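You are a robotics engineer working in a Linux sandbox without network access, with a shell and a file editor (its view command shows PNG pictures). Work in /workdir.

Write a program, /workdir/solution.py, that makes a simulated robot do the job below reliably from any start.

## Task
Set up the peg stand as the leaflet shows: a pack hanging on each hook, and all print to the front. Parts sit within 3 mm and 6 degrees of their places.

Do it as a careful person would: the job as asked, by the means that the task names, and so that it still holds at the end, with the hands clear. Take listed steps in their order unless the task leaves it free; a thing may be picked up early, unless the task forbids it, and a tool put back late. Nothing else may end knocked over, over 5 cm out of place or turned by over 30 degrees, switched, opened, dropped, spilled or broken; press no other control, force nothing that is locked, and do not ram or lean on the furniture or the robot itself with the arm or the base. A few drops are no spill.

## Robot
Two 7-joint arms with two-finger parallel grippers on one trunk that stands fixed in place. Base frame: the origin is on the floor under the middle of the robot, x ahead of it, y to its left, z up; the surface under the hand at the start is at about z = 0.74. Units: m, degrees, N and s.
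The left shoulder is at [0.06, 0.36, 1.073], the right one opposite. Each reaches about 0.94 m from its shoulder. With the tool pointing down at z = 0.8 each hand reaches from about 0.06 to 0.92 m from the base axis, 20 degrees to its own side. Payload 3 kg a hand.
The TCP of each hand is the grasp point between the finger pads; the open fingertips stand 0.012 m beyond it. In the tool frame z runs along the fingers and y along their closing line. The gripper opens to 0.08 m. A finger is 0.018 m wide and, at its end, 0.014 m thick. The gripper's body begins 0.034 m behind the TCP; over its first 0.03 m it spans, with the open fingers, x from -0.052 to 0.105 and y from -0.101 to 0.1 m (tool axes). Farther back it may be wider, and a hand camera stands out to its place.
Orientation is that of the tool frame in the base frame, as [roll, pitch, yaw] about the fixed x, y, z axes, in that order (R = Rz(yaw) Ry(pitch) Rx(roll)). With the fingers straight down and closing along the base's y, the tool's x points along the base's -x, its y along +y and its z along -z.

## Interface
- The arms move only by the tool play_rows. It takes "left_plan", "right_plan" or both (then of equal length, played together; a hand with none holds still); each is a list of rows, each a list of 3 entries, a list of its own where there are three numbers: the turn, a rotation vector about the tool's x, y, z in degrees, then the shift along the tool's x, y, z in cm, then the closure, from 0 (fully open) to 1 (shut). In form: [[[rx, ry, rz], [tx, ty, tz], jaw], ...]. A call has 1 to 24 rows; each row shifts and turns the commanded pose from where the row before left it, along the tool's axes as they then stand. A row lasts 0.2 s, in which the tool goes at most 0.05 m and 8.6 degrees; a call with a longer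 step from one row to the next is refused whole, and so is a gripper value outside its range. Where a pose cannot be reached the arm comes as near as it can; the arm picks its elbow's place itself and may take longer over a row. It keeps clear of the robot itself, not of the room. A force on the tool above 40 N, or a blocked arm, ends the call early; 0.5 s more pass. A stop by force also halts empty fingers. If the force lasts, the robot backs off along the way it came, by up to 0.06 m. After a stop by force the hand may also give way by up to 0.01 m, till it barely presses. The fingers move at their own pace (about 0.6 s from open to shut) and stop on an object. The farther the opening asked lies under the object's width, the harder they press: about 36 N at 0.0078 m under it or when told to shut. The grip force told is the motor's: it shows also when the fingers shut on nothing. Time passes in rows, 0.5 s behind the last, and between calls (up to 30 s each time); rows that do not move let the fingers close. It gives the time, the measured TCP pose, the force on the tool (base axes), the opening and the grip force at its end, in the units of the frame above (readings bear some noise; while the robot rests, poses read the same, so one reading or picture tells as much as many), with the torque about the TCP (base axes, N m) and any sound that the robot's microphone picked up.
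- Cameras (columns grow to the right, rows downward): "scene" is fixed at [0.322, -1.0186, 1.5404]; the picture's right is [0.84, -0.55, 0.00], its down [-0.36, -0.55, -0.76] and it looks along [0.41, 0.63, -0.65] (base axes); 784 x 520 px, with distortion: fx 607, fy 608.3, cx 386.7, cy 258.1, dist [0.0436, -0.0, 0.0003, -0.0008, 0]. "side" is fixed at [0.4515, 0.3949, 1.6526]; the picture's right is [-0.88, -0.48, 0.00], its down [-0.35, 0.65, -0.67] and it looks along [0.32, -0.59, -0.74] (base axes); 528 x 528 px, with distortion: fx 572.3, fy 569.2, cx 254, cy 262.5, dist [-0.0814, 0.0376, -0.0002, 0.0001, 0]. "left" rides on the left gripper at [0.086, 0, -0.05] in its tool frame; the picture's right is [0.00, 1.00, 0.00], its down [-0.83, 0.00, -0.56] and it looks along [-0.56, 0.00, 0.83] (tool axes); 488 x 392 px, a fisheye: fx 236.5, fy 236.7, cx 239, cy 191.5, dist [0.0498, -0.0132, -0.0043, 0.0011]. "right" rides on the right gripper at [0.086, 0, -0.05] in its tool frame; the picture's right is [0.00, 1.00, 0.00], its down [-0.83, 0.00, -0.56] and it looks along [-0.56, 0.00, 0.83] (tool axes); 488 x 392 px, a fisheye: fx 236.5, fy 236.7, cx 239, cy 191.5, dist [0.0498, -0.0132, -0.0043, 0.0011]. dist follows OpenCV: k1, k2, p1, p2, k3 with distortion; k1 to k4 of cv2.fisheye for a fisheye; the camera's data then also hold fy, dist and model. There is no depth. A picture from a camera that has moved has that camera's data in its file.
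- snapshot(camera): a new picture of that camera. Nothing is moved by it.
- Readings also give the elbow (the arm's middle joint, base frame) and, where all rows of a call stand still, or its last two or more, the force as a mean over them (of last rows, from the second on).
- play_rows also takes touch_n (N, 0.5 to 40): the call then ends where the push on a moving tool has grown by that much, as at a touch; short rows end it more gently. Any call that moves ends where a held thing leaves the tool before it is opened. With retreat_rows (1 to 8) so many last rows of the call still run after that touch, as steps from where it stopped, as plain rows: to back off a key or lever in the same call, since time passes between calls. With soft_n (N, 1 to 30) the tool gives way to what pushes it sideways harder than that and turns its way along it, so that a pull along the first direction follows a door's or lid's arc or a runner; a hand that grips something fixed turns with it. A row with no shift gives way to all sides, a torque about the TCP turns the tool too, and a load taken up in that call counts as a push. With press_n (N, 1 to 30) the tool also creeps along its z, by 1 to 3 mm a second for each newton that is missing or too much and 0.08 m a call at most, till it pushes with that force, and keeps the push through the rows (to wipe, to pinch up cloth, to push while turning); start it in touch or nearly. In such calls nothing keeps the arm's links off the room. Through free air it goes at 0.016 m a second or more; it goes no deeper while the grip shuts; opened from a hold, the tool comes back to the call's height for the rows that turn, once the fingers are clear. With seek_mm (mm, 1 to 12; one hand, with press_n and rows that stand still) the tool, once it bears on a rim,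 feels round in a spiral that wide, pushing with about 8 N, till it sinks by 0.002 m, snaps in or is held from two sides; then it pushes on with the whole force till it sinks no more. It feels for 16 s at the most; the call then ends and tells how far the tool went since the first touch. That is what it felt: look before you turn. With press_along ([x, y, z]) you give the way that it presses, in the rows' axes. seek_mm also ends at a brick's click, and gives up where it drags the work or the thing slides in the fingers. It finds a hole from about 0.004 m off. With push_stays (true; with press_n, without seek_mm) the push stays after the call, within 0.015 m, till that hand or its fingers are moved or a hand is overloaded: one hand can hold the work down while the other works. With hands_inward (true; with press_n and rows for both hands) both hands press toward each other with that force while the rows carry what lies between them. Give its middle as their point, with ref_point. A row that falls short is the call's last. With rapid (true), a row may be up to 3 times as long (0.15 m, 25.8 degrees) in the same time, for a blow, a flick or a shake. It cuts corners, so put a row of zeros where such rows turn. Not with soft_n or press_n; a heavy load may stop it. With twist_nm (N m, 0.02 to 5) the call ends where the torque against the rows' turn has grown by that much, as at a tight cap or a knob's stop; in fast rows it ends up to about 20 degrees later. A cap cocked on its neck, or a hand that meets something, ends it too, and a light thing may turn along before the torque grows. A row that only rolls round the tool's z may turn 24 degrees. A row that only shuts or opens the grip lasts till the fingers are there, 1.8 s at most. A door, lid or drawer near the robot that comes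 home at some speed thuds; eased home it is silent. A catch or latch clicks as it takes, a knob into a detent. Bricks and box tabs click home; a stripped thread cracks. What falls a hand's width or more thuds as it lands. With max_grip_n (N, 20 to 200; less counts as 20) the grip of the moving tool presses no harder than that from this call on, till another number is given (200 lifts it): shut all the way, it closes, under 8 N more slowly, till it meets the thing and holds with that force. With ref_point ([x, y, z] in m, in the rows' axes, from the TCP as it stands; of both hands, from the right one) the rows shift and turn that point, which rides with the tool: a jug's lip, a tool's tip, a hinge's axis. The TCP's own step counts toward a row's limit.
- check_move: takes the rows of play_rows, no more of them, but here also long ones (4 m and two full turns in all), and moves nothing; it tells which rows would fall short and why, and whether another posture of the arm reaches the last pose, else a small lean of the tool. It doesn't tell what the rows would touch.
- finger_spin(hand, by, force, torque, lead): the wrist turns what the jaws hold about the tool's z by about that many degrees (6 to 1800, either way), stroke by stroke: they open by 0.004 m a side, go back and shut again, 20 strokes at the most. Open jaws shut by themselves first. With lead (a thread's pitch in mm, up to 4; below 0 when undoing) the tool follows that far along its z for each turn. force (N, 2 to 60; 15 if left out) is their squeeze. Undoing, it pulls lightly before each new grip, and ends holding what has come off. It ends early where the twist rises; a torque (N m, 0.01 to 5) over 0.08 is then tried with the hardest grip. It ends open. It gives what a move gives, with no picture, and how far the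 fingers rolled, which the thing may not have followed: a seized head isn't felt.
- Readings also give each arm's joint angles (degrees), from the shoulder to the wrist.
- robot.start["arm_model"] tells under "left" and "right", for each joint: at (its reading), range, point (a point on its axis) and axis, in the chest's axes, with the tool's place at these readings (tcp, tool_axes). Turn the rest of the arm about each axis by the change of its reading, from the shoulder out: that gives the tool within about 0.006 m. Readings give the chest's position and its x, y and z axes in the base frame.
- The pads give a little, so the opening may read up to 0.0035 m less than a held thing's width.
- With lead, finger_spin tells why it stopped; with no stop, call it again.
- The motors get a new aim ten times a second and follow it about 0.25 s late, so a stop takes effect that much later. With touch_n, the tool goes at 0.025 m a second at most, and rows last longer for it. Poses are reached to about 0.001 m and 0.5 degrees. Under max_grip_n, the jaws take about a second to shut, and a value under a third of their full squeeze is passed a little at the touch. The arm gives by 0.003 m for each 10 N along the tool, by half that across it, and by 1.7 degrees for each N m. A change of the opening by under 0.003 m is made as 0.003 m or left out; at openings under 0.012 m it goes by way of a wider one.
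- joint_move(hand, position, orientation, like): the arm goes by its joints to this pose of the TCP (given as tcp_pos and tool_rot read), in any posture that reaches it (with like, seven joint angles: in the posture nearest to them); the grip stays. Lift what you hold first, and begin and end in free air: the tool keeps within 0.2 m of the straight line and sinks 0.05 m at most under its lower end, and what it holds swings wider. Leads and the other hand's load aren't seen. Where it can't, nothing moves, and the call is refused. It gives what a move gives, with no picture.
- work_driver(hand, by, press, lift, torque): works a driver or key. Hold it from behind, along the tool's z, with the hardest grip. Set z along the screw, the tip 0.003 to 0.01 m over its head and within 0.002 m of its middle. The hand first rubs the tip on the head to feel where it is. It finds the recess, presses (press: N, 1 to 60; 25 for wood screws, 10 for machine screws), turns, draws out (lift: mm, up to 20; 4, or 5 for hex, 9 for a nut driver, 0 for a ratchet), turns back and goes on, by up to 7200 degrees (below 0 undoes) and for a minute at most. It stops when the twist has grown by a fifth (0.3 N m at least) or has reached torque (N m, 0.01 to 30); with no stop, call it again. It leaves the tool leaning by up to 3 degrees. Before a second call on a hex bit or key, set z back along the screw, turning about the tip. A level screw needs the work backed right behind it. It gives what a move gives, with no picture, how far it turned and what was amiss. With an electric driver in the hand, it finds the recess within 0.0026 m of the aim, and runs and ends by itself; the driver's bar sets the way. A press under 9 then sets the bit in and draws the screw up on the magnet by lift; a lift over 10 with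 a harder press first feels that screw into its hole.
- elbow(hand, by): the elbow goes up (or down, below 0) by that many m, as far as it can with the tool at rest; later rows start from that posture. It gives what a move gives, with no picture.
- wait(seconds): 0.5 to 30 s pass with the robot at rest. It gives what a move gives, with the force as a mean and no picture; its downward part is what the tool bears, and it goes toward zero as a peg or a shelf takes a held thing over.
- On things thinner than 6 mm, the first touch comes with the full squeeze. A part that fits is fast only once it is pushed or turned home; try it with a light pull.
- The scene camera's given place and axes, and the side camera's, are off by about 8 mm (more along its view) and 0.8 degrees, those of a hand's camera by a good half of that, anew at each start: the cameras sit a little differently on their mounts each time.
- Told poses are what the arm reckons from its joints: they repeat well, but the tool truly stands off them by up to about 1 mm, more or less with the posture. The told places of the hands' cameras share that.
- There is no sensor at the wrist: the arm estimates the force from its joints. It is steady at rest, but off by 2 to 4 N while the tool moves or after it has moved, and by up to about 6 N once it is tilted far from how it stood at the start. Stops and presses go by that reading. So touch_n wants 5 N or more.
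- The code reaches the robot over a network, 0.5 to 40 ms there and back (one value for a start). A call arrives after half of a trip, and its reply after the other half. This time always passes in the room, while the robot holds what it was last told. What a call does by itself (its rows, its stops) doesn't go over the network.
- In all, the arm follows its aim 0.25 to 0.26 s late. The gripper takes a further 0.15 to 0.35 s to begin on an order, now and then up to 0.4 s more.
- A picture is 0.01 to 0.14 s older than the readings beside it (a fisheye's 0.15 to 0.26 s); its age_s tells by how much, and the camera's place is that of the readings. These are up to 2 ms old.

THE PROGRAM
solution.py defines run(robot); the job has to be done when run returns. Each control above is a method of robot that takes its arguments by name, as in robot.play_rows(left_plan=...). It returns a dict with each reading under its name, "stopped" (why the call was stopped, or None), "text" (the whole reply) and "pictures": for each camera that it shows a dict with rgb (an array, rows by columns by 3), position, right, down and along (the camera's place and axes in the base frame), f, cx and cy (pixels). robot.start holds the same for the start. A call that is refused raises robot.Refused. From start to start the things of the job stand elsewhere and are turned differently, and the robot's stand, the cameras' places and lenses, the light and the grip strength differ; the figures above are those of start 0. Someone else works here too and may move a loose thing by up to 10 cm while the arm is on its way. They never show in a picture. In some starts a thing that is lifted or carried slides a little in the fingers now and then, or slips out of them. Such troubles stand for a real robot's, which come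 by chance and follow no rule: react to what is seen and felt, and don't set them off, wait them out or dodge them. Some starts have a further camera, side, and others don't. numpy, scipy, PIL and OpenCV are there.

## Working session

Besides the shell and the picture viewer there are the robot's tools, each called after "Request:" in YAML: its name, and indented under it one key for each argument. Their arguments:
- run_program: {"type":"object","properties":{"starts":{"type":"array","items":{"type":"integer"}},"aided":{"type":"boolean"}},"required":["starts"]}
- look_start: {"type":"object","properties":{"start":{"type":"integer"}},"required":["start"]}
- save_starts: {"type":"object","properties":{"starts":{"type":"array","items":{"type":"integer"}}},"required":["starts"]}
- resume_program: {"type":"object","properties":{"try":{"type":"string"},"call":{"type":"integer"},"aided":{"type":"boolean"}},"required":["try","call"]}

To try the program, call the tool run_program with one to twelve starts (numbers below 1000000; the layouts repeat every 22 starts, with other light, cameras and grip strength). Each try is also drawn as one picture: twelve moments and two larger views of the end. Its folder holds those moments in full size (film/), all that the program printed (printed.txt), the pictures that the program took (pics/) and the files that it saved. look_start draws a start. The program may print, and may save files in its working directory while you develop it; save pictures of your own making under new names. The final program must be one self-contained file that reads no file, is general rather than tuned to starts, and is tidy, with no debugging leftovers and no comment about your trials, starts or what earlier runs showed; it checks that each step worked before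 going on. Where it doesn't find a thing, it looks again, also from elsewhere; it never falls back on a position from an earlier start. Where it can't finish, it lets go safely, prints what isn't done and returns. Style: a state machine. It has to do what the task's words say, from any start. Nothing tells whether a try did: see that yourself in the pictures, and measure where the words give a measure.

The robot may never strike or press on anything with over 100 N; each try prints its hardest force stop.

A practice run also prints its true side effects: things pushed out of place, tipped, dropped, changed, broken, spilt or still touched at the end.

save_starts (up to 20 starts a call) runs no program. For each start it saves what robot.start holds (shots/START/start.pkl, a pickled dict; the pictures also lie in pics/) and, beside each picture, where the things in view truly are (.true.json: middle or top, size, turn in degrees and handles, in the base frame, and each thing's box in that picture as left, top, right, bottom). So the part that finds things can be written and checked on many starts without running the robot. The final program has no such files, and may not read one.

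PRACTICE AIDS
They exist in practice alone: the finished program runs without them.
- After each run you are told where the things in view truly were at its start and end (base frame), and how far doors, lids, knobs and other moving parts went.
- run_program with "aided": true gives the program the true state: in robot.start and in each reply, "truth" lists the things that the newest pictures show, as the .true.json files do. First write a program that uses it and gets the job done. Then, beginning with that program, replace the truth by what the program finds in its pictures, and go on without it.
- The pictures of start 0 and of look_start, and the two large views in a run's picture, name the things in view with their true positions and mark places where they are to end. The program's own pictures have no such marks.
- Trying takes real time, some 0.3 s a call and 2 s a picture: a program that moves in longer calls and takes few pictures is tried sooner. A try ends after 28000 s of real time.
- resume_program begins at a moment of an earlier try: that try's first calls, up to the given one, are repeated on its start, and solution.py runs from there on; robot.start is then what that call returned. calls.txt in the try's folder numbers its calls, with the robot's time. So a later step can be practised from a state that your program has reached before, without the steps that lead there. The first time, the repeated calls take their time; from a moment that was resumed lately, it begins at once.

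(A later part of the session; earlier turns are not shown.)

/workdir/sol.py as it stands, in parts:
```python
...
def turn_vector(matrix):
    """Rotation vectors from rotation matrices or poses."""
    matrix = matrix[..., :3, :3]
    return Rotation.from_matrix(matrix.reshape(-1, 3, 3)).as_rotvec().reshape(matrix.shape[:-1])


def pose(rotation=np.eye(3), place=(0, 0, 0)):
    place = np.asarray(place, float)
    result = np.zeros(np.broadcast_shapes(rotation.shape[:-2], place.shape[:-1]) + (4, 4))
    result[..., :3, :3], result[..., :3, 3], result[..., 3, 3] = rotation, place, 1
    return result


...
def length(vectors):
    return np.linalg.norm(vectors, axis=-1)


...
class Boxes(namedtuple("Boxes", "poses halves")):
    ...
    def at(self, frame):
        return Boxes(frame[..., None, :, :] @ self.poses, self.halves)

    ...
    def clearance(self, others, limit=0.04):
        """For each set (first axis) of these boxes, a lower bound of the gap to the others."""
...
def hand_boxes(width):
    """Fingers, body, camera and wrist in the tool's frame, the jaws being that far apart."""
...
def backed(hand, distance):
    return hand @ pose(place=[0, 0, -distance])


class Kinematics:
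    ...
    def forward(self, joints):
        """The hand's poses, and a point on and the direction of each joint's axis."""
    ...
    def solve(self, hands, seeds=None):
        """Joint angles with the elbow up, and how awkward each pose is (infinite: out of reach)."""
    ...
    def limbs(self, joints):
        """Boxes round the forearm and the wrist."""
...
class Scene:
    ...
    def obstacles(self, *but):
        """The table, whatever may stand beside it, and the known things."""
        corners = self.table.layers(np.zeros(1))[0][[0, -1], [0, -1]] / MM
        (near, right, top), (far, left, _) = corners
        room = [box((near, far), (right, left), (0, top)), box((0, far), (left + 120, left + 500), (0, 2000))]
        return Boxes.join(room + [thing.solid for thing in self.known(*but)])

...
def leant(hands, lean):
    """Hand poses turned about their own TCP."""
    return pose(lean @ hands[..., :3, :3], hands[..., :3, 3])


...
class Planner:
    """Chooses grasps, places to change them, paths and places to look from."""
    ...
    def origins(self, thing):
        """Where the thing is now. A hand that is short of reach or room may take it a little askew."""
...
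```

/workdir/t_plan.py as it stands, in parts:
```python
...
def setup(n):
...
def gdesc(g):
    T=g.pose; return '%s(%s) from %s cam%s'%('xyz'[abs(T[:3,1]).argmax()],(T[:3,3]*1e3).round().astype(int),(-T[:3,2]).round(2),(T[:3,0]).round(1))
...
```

```bash
cd /workdir && cat > v1.py <<'E'
from t_plan import *
sc,arms=setup(8); P=S.Planner(sc,arms); p=sc.packs[2]; G=P.grasps[p.shape]; ob=sc.obstacles(p); arm=arms[1]; K=arm.kinematics
out=[]
for site in P.origins(p):
  for g in G:
    H=S.leant(np.array([site.way[0],site.way[-1]])@g.pose,site.lean); H=np.array([H[0],H[1],S.backed(H[0],.03),S.backed(H[0],.06)])
    q,st=K.solve(H); sp=K.span-S.length(K.forward(q)[1][:,5]-K.shoulder)-S.length(K.forward(q)[0][:,:3,3]-H[:,:3,3])
    gap=S.hand_boxes(g.opening).at(H).clearance(ob); lg=K.limbs(q).clearance(ob)
    out.append((min(sp.min(),gap.min(),lg.min()),gdesc(g),np.degrees(S.turn_vector(site.lean)).round(),(sp*1e3).round(),(gap*1e3).round(),(lg*1e3).round()))
for o in sorted(out,key=lambda o:-o[0])[:10]: print(o[1:])
for n in (12,17):
  sc,arms=setup(n); P=S.Planner(sc,arms); p=sc.header; G=[g for g in P.grasps[p.shape] if g.pose[1,3]>.1 and g.pose[2,2]<-.4]; ob=sc.obstacles(p); arm=arms[0]; K=arm.kinematics
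  for g in G:
    r=[]
    for site in P.origins(p)[2::2]:
      H=S.leant(np.array([site.way[0],site.way[-1]])@g.pose,site.lean)
      q,st=K.solve(H); sp=K.span-S.length(K.forward(q)[1][:,5]-K.shoulder)-S.length(K.forward(q)[0][:,:3,3]-H[:,:3,3]); r.append(int(sp[0]*1e3))
    print(n,gdesc(g),r,np.degrees(q[0]).round())
E
python3 v1.py
```

```text
('y([ 5  0 81]) from [ 0.26 -0.    0.97] cam[-1.   0.   0.3]', array([0., 9., 0.]), array([ 8., 10., 12., 16.]), array([-1.,  9.,  2., 10.]), array([-2., 30., 23., 40.]))
('y([ 5  0 81]) from [ 0.26 -0.    0.97] cam[ 1.   0.  -0.3]', array([0., 9., 0.]), array([ 8., 10., 12., 16.]), array([-1.,  9.,  2., 10.]), array([-2., 30., 23., 40.]))
('y([ 0  0 81]) from [-0. -0.  1.] cam[-1.  0.  0.]', array([ 0., -9.,  0.]), array([14., 16., 20., 26.]), array([-5.,  3., -4.,  2.]), array([-0., 22., 21., 40.]))
('y([ 0  0 81]) from [-0. -0.  1.] cam[ 1. -0.  0.]', array([ 0., -9.,  0.]), array([14., 16., 20., 26.]), array([-5.,  3., -4.,  6.]), array([-0., 22., 21., 40.]))
('y([ 0  0 78]) from [-0. -0.  1.] cam[-1.  0.  0.]', array([ 0., -9.,  0.]), array([13., 16., 20., 26.]), array([-5.,  0., -5.,  2.]), array([-3., 19., 20., 40.]))
('y([ 0  0 78]) from [-0. -0.  1.] cam[ 1. -0.  0.]', array([ 0., -9.,  0.]), array([13., 16., 20., 26.]), array([-5.,  0., -5.,  5.]), array([-3., 19., 20., 40.]))
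('x([ 0  0 77]) from [-0. -0.  1.] cam[-0.  1.  0.]', array([ 0., -9.,  0.]), array([13., 16., 20., 26.]), array([-5., -5., -7., -7.]), array([-4., 18., 20., 40.]))
('x([ 0  0 77]) from [-0. -0.  1.] cam[ 0. -1.  0.]', array([ 0., -9.,  0.]), array([13., 16., 20., 26.]), array([-5., -5., -7., -7.]), array([-4., 18., 20., 40.]))
('y([ 2  0 78]) from [ 0.26 -0.    0.97] cam[-1.   0.   0.3]', array([0., 9., 0.]), array([ 5.,  7.,  9., 13.]), array([ 2.,  7.,  2., 12.]), array([-7., 27., 20., 40.]))
('y([ 2  0 78]) from [ 0.26 -0.    0.97] cam[ 1.   0.  -0.3]', array([0., 9., 0.]), array([ 5.,  7.,  9., 13.]), array([ 2.,  7.,  2., 13.]), array([-7., 27., 20., 40.]))
12 x([  0 126  64]) from [-0. -0.  1.] cam[-0.  1.  0.] [-98, -40, -60, -93, -55, 0] [ 11.  80.   1.  31.  -4.  56. -78.]
12 x([  0 126  64]) from [-0. -0.  1.] cam[ 0. -1.  0.] [-98, -40, -60, -93, -55, 0] [ 11.  80.   1.  31.  -4.  56. 102.]
12 x([  0 126  64]) from [-0.   -0.21  0.98] cam[-0.   1.   0.2] [-140, -92, -56, -25, -53, -81] [ 14.  85.  -3.  28. -13.  64. -70.]
12 x([  0 126  64]) from [-0.   -0.21  0.98] cam[ 0.  -1.  -0.2] [-140, -92, -56, -25, -53, -81] [ 14.  85.  -3.  28. -13.  64. 110.]
12 x([  0 126  64]) from [-0.    0.21  0.98] cam[ 0.   1.  -0.2] [-64, -39, -94, -62, -7, 4] [  8.  75.   2.  40.  11.  50. -89.]
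12 x([  0 126  64]) from [-0.    0.21  0.98] cam[ 0.  -1.   0.2] [-64, -39, -94, -62, -7, 4] [ 8. 75.  2. 40. 11. 50. 91.]
12 x([  0 126  64]) from [-0.   -0.37  0.93] cam[-0.   0.9  0.4] [-294, -136, -105, -76, -45, -50] [ 16.  83.  -4.  28. -22.  69. -64.]
12 x([  0 126  64]) from [-0.    0.37  0.93] cam[ 0.   0.9 -0.4] [-46, -21, -70, -58, 0, 4] [  6.  75.   2.  40.  23.  50. -99.]
12 x([  0 126  64]) from [-0.    0.37  0.93] cam[ 0.  -0.9  0.4] [-46, -20, -70, -58, 0, 4] [ 6. 75.  2. 40. 23. 50. 81.]
12 x([  0 126  66]) from [-0.   -0.53  0.85] cam[-0.   0.8  0.5] [-328, -310, -183, -112, -82, -55] [ 20.  82.  -8.  28. -28.  76. -60.]
12 x([  0 126  66]) from [-0.    0.53  0.85] cam[ 0.   0.8 -0.5] [-44, -85, -15, -64, -31, 2] [   4.   78.    3.   36.   35.   55. -107.]
12 x([  0 126  66]) from [-0.    0.53  0.85] cam[ 0.  -0.8  0.5] [-44, -85, -103, -64, -31, 2] [ 4. 78.  3. 36. 35. 55. 73.]
12 x([  0 126  68]) from [-0.   -0.67  0.74] cam[-0.   0.7  0.7] [-344, -321, -314, -309, -303, -167] [ 21.  90. -10.  28. -34.  87. -61.]
12 x([  0 126  68]) from [-0.    0.67  0.74] cam[ 0.   0.7 -0.7] [-73, -100, -221, -14, -20, -43] [   2.   86.    5.   28.   42.   63. -111.]
12 x([  0 126  68]) from [-0.    0.67  0.74] cam[ 0.  -0.7  0.7] [-72, -151, -221, -14, -21, -43] [ 2. 86.  5. 28. 42. 63. 69.]
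12 x([  0 130  35]) from [-0.    0.87  0.5 ] cam[ 0.   0.5 -0.9] [-225, -215, -208, -202, -196, -169] [  -2.   98.   10.   28.   53.   75. -117.]
12 x([  0 130  35]) from [-0.    0.87  0.5 ] cam[ 0.  -0.5  0.9] [-225, -215, -208, -202, -196, -169] [-2. 98. 10. 28. 53. 75. 63.]
17 x([  0 126  64]) from [-0. -0.  1.] cam[-0.  1.  0.] [-59, -93, -83, -38, 2, 8] [  7.  72.   0.  44.  -3.  49. -81.]
17 x([  0 126  64]) from [-0. -0.  1.] cam[ 0. -1.  0.] [-59, -93, -83, -37, 2, 8] [ 7. 72.  0. 44. -3. 49. 99.]
17 x([  0 126  64]) from [-0.   -0.21  0.98] cam[-0.   1.   0.2] [-95, -36, -54, -89, -49, 1] [ 10.  78.  -1.  34. -16.  58. -71.]
17 x([  0 126  64]) from [-0.   -0.21  0.98] cam[ 0.  -1.  -0.2] [-95, -36, -54, -89, -48, 1] [ 10.  78.  -1.  34. -16.  58. 109.]
17 x([  0 126  64]) from [-0.    0.21  0.98] cam[ 0.   1.  -0.2] [-34, -96, -64, -8, 5, 10] [  5.  72.   1.  47.  13.  48. -94.]
17 x([  0 126  64]) from [-0.    0.21  0.98] cam[ 0.  -1.   0.2] [-34, -96, -64, -8, 5, 10] [ 5. 72.  1. 47. 13. 48. 86.]
17 x([  0 126  64]) from [-0.   -0.37  0.93] cam[-0.   0.9  0.4] [-130, -82, -47, -34, -32, -75] [ 13.  85.  -4.  28. -22.  67. -67.]
17 x([  0 126  64]) from [-0.    0.37  0.93] cam[ 0.   0.9 -0.4] [-30, -52, -72, -21, 3, 8] [   3.   73.    2.   45.   25.   50. -104.]
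17 x([  0 126  64]) from [-0.    0.37  0.93] cam[ 0.  -0.9  0.4] [-30, -52, -71, -21, 3, 8] [ 3. 73.  2. 45. 25. 50. 76.]
17 x([  0 126  66]) from [-0.   -0.53  0.85] cam[-0.   0.8  0.5] [-289, -114, -83, -65, -45, -72] [ 15.  85.  -5.  28. -31.  73. -62.]
17 x([  0 126  66]) from [-0.    0.53  0.85] cam[ 0.   0.8 -0.5] [-37, -21, -30, -59, 0, 4] [   1.   76.    3.   39.   36.   56. -111.]
17 x([  0 126  66]) from [-0.    0.53  0.85] cam[ 0.  -0.8  0.5] [-37, -20, -30, -59, 0, 4] [ 1. 76.  3. 39. 36. 56. 69.]
17 x([  0 126  68]) from [-0.   -0.67  0.74] cam[-0.   0.7  0.7] [-312, -302, -201, -142, -173, -47] [ 18.  82.  -8.  28. -36.  79. -58.]
17 x([  0 126  68]) from [-0.    0.67  0.74] cam[ 0.   0.7 -0.7] [-101, -113, -136, -118, -36, -36] [  -2.   85.    5.   28.   42.   66. -114.]
17 x([  0 126  68]) from [-0.    0.67  0.74] cam[ 0.  -0.7  0.7] [-101, -108, -129, -138, -36, -36] [-2. 85.  5. 28. 42. 66. 66.]
17 x([  0 130  35]) from [-0.    0.87  0.5 ] cam[ 0.   0.5 -0.9] [-230, -219, -212, -206, -200, -194] [  -5.   99.   11.   28.   51.   79. -117.]
17 x([  0 130  35]) from [-0.    0.87  0.5 ] cam[ 0.  -0.5  0.9] [-230, -219, -212, -206, -200, -194] [-5. 99. 11. 28. 51. 79. 63.]
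```

```bash
cd /workdir && cat runs/006_start17/printed.txt | cut -c1-220; ls runs/006_start17 runs/006_start17/film; cat runs/006_start17/calls.txt | cut -c1-160 | head -40
```

```text
right t 1.1 to [ 0.55 -0.25  1.05] err [-0.1 -0.3  0. ] [-0.1 -0.2 -0. ] q [10.8, -6.5, 1.7, 129.4, 0.4, 57.0, 12.3] F [-2.1  0.   1.5] w 0.0802  []
left t 2.6 to [0.65 0.25 1.  ] err [ 0.2 -0.5 -0.1] [-0.   0.2  0.1] q [4.0, 13.3, 7.0, 112.1, -1.9, 54.9, 11.7] F [-1.3  0.1  0.2] w 0.0315  []
left t 6.0 to [ 0.55   -0.0949  1.1498] err [-0.2 -0.1 -0.3] [ 0.1  0.1 -0.3] q [10.9, 7.3, 26.9, 109.9, 54.8, 44.1, -87.6] F [-2.  -0.1 -0.5] w 0.0315  []
left t 8.6 to [0.65 0.25 1.  ] err [ 0.8  0.6 -0.5] [ 0.2 -0.  -0.1] q [1.4, 9.9, 8.2, 119.4, 6.6, 43.0, -40.0] F [-0.1 -1.  -1. ] w 0.0315  []
left t 10.5 to [0.8832 0.2834 0.8631] err [ 0.1 -0.4 -0.2] [ 0.3 -0.1  0.3] q [-9.8, 65.1, 20.6, 54.4, 8.9, 51.5, -100.6] F [-0.6 -0.1  0.7] w 0.0315  []
left t 12.0 to [0.895 0.258 0.81 ] err [-0.4 -0.9  0.3] [ 0.  -0.1  0.2] q [-5.0, 77.1, 19.9, 39.5, 7.7, 53.3, -99.3] F [ 0.2  0.2 -1.6] w 0.0315  []
left t 13.9 to [0.895 0.258 0.81 ] err [-3.8 -1.2  0.2] [ 1.4 -0.1 -0.6] q [-4.9, 77.3, 19.7, 38.7, 7.6, 55.3, -98.4] F [-7.2  0.3  0.7] w 0.0053  []
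grip 37.7
     header board [0.893, 0.13, 0.781] -90.0 4 [0.746, 0.816]
left t 14.9 to [0.895 0.258 0.815] err [-3.9 -1.2 -4.7] [ 1.5 -0.1 -0.6] q [-4.9, 77.1, 19.7, 38.9, 7.6, 55.2, -98.3] F [-2.6  0.3 -8.4] w 0.0053  []
t: 14.9
left_tcp_pos: [0.8911, 0.2568, 0.8103]
left_tool_rot: [168.0, 24.6, 84.9]
left_contact_force: [-2.6, 0.3, -8.4]
left_torque: [-0.12, 0.73, 0.1]
left_gripper_width: 0.0053
left_finger_force: 38.1
left_joint angles: [-4.9, 77.1, 19.7, 38.9, 7.6, 55.2, -98.3]
left_elbow: [0.387, 0.3601, 1.0679]
right_tcp_pos: [0.5503, -0.2499, 1.0497]
right_tool_rot: [180.0, -0.1, -180.0]
right_contact_force: [-1.6, -1.5, 0.3]
right_torque: [0.1, -0.47, -0.1]
right_gripper_width: 0.0802
right_finger_force: 0.1
right_joint angles: [10.8, -6.3, 1.8, 129.2, 0.3, 57.2, 12.5]
right_elbow: [0.106, -0.3491, 1.3961]
left joints allow a turn about the tool's z of: [120.0, -220.0]
chest position: [0.0003, 0.0002, 1.0731]
chest axes: [[1.0, 0.0, -0.0002], [0.0, 1.0, -0.0001], [0.0002, 0.0001, 1.0]]
     header board [0.893, 0.13, 0.781] -90.0 4 [0.746, 0.816]
left t 15.8 to [0.8911 0.2568 0.8153] err [ 0.  -1.4  2.3] [0.  0.8 0.3] q [-4.8, 75.8, 19.3, 40.1, 7.2, 55.1, -97.8] F [-8.9 -2.4 -2.6] w 0.0053  []
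     header board [0.893, 0.129, 0.785] -90.0 4 [0.746, 0.824]
left t 16.7 to [0.8911 0.2568 0.8203] err [ 0.1 -2.   1.8] [0.1 0.6 0.3] q [-4.8, 75.2, 19.4, 40.7, 7.3, 55.2, -97.8] F [-8.7 -2.7 -4.1] w 0.0053  []
     header board [0.893, 0.129, 0.787] -90.0 5 [0.746, 0.829]
left t 17.6 to [0.8911 0.2568 0.8253] err [-0.2 -3.   1.2] [0.1 0.6 0.3] q [-4.9, 74.5, 19.4, 41.3, 7.3, 55.3, -97.6] F [-8.3 -3.6 -4.6] w 0.0053  []
     header board [0.893, 0.128, 0.79] -90.0 5 [0.746, 0.833]
left t 18.5 to [0.8911 0.2568 0.8303] err [-0.2 -3.8  1. ] [0.1 0.6 0.4] q [-5.0, 73.9, 19.5, 41.8, 7.3, 55.4, -97.5] F [-8.1 -5.5 -5.3] w 0.0053  []
     header board [0.893, 0.128, 0.792] -90.0 6 [0.746, 0.838]
left t 20.0 to [0.8811 0.2568 0.9303] err [  3.7 -17.2 -45.5] [ 1.  -1.1  0. ] q [-6.0, 66.8, 20.9, 47.6, 8.2, 57.4, -95.8] F [ 7.6  0.8 -1. ] w 0.0049 stopped in row 5 (left hand): the force on the tool passed its limit
t: 20.0
left_tcp_pos: [0.8848, 0.2396, 0.8848]
left_tool_rot: [168.9, 25.7, 84.6]
left_contact_force: [7.6, 0.8, -1.0]
left_torque: [-0.13, 0.76, 0.15]
left_gripper_width: 0.0049
left_finger_force: 38.0
left_joint angles: [-6.0, 66.8, 20.9, 47.6, 8.2, 57.4, -95.8]
left_elbow: [0.3821, 0.365, 1.1271]
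right_tcp_pos: [0.5503, -0.2487, 1.0491]
right_tool_rot: [180.0, -0.2, -179.9]
right_contact_force: [-1.5, -1.8, -0.6]
right_torque: [0.37, -0.3, -0.02]
right_gripper_width: 0.0802
right_finger_force: 0.0
right_joint angles: [10.9, -6.2, 1.8, 129.1, 0.2, 57.2, 12.5]
right_elbow: [0.107, -0.3481, 1.396]
left joints allow a turn about the tool's z of: [120.0, -220.0]
chest position: [0.0002, 0.0003, 1.0731]
chest axes: [[1.0, 0.0005, -0.0002], [-0.0005, 1.0, 0.0], [0.0002, 0.0, 1.0]]
stops so far: 1, the hardest at 47 N
stopped in row 5 (left hand): the force on the tool passed its limit at 47 N (the readings are from after the stop); the commanded pose is now the measured one
     header board [0.89, 0.119, 0.818] -89.0 16 [0.747, 0.89]
left t 21.3 to [0.75 0.22 1.03] err [ 134.5   16.4 -139.3] [-8.2  0.1  4.5] q [-5.1, 66.6, 20.1, 46.5, 7.3, 58.8, -94.4] F [ 8.5 -2.  -0.9] w 0.0049 stopped in row 2 (left hand): the force on the tool passed its limit at
t: 21.3
left_tcp_pos: [0.8845, 0.2364, 0.8907]
left_tool_rot: [169.7, 24.5, 85.1]
left_contact_force: [8.5, -2.0, -0.9]
left_torque: [0.27, 0.66, -0.18]
left_gripper_width: 0.0049
left_finger_force: 37.6
left_joint angles: [-5.1, 66.6, 20.1, 46.5, 7.3, 58.8, -94.4]
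left_elbow: [0.3818, 0.36, 1.127]
right_tcp_pos: [0.5507, -0.2489, 1.0502]
right_tool_rot: [180.0, -0.1, -180.0]
right_contact_force: [-2.7, 0.7, -0.3]
right_torque: [-0.1, -0.34, -0.12]
right_gripper_width: 0.0802
right_finger_force: 0.0
right_joint angles: [10.9, -6.3, 1.8, 129.1, 0.3, 57.3, 12.6]
right_elbow: [0.106, -0.348, 1.396]
left joints allow a turn about the tool's z of: [120.0, -220.0]
chest position: [0.0004, -0.0, 1.0731]
chest axes: [[1.0, 0.0, -0.0003], [0.0, 1.0, 0.0001], [0.0003, -0.0001, 1.0]]
stops so far: 2, the hardest at 50 N
stopped in row 2 (left hand): the force on the tool passed its limit at 50 N (the readings are from after the stop); the commanded pose is now the measured one
left t 22.6 to [0.62  0.128 1.024] err [ 263.9  105.4 -128.3] [ 0.   0.7 -0.3] q [-4.7, 65.9, 19.7, 47.0, 6.9, 58.9, -93.4] F [ 9.7 -2.1 -2.2] w 0.0049 stopped in row 2 (left hand): the force on the tool passed its limit
t: 22.6
left_tcp_pos: [0.8839, 0.2334, 0.8957]
left_tool_rot: [169.9, 23.9, 85.5]
left_contact_force: [9.7, -2.1, -2.2]
left_torque: [0.28, 0.71, -0.03]
left_gripper_width: 0.0049
left_finger_force: 37.9
left_joint angles: [-4.7, 65.9, 19.7, 47.0, 6.9, 58.9, -93.4]
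left_elbow: [0.381, 0.3591, 1.1311]
right_tcp_pos: [0.5508, -0.2488, 1.0502]
right_tool_rot: [180.0, -0.1, -180.0]
right_contact_force: [-1.4, 0.8, -0.3]
right_torque: [0.01, -0.22, 0.0]
right_gripper_width: 0.0802
right_finger_force: 0.1
right_joint angles: [10.9, -6.3, 1.8, 129.1, 0.3, 57.3, 12.6]
right_elbow: [0.106, -0.348, 1.396]
left joints allow a turn about the tool's z of: [120.0, -220.0]
chest position: [0.0005, -0.0, 1.0731]
chest axes: [[1.0, 0.0, -0.0004], [0.0, 1.0, 0.0001], [0.0004, -0.0001, 1.0]]
stops so far: 3, the hardest at 52 N
stopped in row 2 (left hand): the force on the tool passed its limit at 52 N (the readings are from after the stop); the commanded pose is now the measured one
     header board [0.89, 0.116, 0.824] -89.0 19 [0.746, 0.901]
right t 24.3 to [ 0.6  -0.22  1.1 ] err [0.5 1.  0.5] [ 0.  -0.2  0.3] q [10.6, 0.6, 4.1, 113.4, -0.2, 66.0, 60.1] F [-1.6 -0.4  1.2] w 0.0319  []
right t 26.2 to [ 0.62 -0.12  1.09] err [0.7 0.7 0.6] [ 0.1 -0.2  0.3] q [12.9, 6.7, 5.9, 109.6, 21.2, 59.0, 98.7] F [-1.1 -1.   0.1] w 0.0319  []
right t 27.3 to [ 0.62   -0.0187  1.0656] err [0.8 0.6 0.8] [ 0.1 -0.3  0.1] q [19.0, 14.7, 9.4, 103.2, 18.5, 54.3, 108.3] F [-2.5 -0.5 -0.8] w 0.0319  []
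right t 28.4 to [ 0.62  -0.005  1.028] err [0.7 1.4 0.8] [ 0.1 -0.2  0. ] q [20.0, 17.9, 9.9, 104.5, 18.8, 49.6, 108.0] F [-1.5  0.8  0.8] w 0.0319  []
right t 30.3 to [ 0.62  -0.005  1.028] err [-0.3  1.1  0.5] [ 0.1 -0.2  0.1] q [20.0, 17.8, 9.9, 104.7, 18.8, 49.5, 108.0] F [-1.5  0.7  0.4] w 0.0  []
grip 29.3
     header board [0.89, 0.116, 0.823] -89.0 19 [0.747, 0.9]
left t 32.9 to [0.8839 0.2334 0.8957] err [ 0.6  0.8 -0.4] [ 0.2 -0.2 -0.3] q [-4.7, 66.6, 19.8, 45.7, 7.0, 59.6, -93.2] F [-1.4  0.1 -0.7] w 0.0315  []
left t 33.8 to [0.8839 0.2545 0.941 ] err [ 0.1  1.3 -3.4] [-0.4 -0.5 -0.1] q [-7.0, 62.0, 20.4, 48.2, 7.5, 61.7, -94.0] F [-1.4  0.4 -0.7] w 0.0315  []
left t 36.1 to [0.6  0.3  1.08] err [-1.4  2.5 -6.1] [-0.7 -0.3  0.2] q [-29.4, -5.5, 28.7, 127.1, 34.9, 53.7, -113.2] F [-0.3 -0.9 -1.2] w 0.0315  []
t: 36.1
left_tcp_pos: [0.5986, 0.3025, 1.0739]
left_tool_rot: [169.1, 24.2, 85.2]
left_contact_force: [-0.3, -0.9, -1.2]
left_torque: [0.03, -0.09, 0.02]
left_gripper_width: 0.0315
left_finger_force: 0.1
left_joint angles: [-29.4, -5.5, 28.7, 127.1, 34.9, 53.7, -113.2]
left_elbow: [0.1158, 0.346, 1.3942]
right_tcp_pos: [0.6198, -0.0039, 1.0283]
right_tool_rot: [-179.9, -19.8, 90.0]
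right_contact_force: [-2.6, 0.8, 0.0]
right_torque: [-0.1, -0.37, -0.03]
right_gripper_width: 0.0
right_finger_force: 30.0
right_joint angles: [20.0, 17.9, 9.9, 104.6, 18.8, 49.5, 108.0]
right_elbow: [0.219, -0.287, 1.349]
left joints allow a turn about the tool's z of: [90.0, -230.0]
chest position: [0.0, -0.0, 1.0731]
chest axes: [[1.0, 0.0001, 0.0], [-0.0001, 1.0, 0.0001], [0.0, -0.0001, 1.0]]
stops so far: 3, the hardest at 52 N
     header board [0.895, 0.13, 0.781] -90.0 0 [0.746, 0.816]
right t 38.2 to [ 0.7497 -0.2039  1.0439] err [-0.4  1.   0.7] [ 0.2 -0.1  0. ] q [5.6, 28.3, 3.4, 84.6, 20.0, 65.7, 90.4] F [-1.9 -0.2  0.3] w 0.0  []
right t 40.4 to [ 0.8497 -0.2039  1.0309] err [-2.9 -0.1  0.9] [-0.1  0.1  0.2] q [5.2, 65.4, 4.2, 23.1, 16.1, 89.1, 97.2] F [-1.3  0.9 -1.4] w 0.0  []
     header board [0.895, 0.13, 0.781] -90.0 0 [0.746, 0.816]
     peg stand frame [0.81, -0.2, 0.848] -90.0 0 [0.74, 0.956]
left t 42.8 to [0.7455 0.031  1.0866] err [-0.9 -1.3  0.4] [0.3 0.1 0.1] q [-1.2, 27.6, 29.1, 92.2, 13.6, 35.9, -47.5] F [-1.   0.3 -0.1] w 0.0315  []
left t 44.2 to [0.8176 0.021  1.0693] err [-0.5 -0.3 -0.6] [ 0.3 -0.1 -0.2] q [5.6, 51.2, 26.9, 52.6, 4.3, 61.7, -56.4] F [-0.2 -1.1 -1. ] w 0.0315  []
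right t 46.1 to [ 0.8497 -0.2039  1.0049] err [-2.6  0.5  1.2] [-0.1  0.2  0.2] q [5.4, 58.1, 2.9, 40.0, 17.8, 80.0, 94.2] F [-2.1 -0.7  0.6] w 0.0  []
depth [-2.6  0.5 -2.8]
     header board [0.895, 0.13, 0.781] -90.0 0 [0.746, 0.816]
     peg stand frame [0.81, -0.2, 0.848] -90.0 0 [0.74, 0.956]
runs/006_start17:
calls.txt
film
film.png
hand0.pkl
hat.pkl
hheld.pkl
hl0.pkl
hl1.pkl
hl2.pkl
hl3.pkl
hl4.pkl
hmid.pkl
hpre.pkl
hup.pkl
lin.pkl
lover0.pkl
lover1.pkl
lpre.pkl
pics
printed.txt
ralone.pkl
rheld.pkl
rin.pkl
rover.pkl
rpre.pkl
rpre0.pkl
solution.py

runs/006_start17/film:
00_0s.png
01_6s.png
02_6s.png
03_12s.png
04_18s.png
05_24s.png
06_24s.png
07_30s.png
08_36s.png
09_43s.png
10_43s.png
11_46s.png
1 1.1 s play_rows
2 2.6 s play_rows
3 6.0 s play_rows
4 6.0 s snapshot
5 8.6 s play_rows
6 10.5 s play_rows
7 10.5 s snapshot
8 12.0 s play_rows
9 12.0 s snapshot
10 13.9 s play_rows
11 14.0 s snapshot
12 14.9 s play_rows
13 14.9 s snapshot
14 15.8 s play_rows
15 15.8 s snapshot
16 16.7 s play_rows
17 16.7 s snapshot
18 17.6 s play_rows
19 17.6 s snapshot
20 18.5 s play_rows
21 18.5 s snapshot
22 20.0 s play_rows
23 20.0 s snapshot
24 21.3 s play_rows
25 22.6 s play_rows
26 22.6 s snapshot
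27 24.3 s play_rows
28 26.2 s play_rows
29 26.2 s snapshot
30 27.3 s play_rows
31 27.3 s snapshot
32 27.3 s snapshot
33 28.4 s play_rows
34 30.3 s play_rows
35 30.3 s snapshot
36 32.9 s play_rows
37 33.8 s play_rows
38 36.1 s play_rows
39 36.1 s snapshot
40 38.2 s play_rows
```

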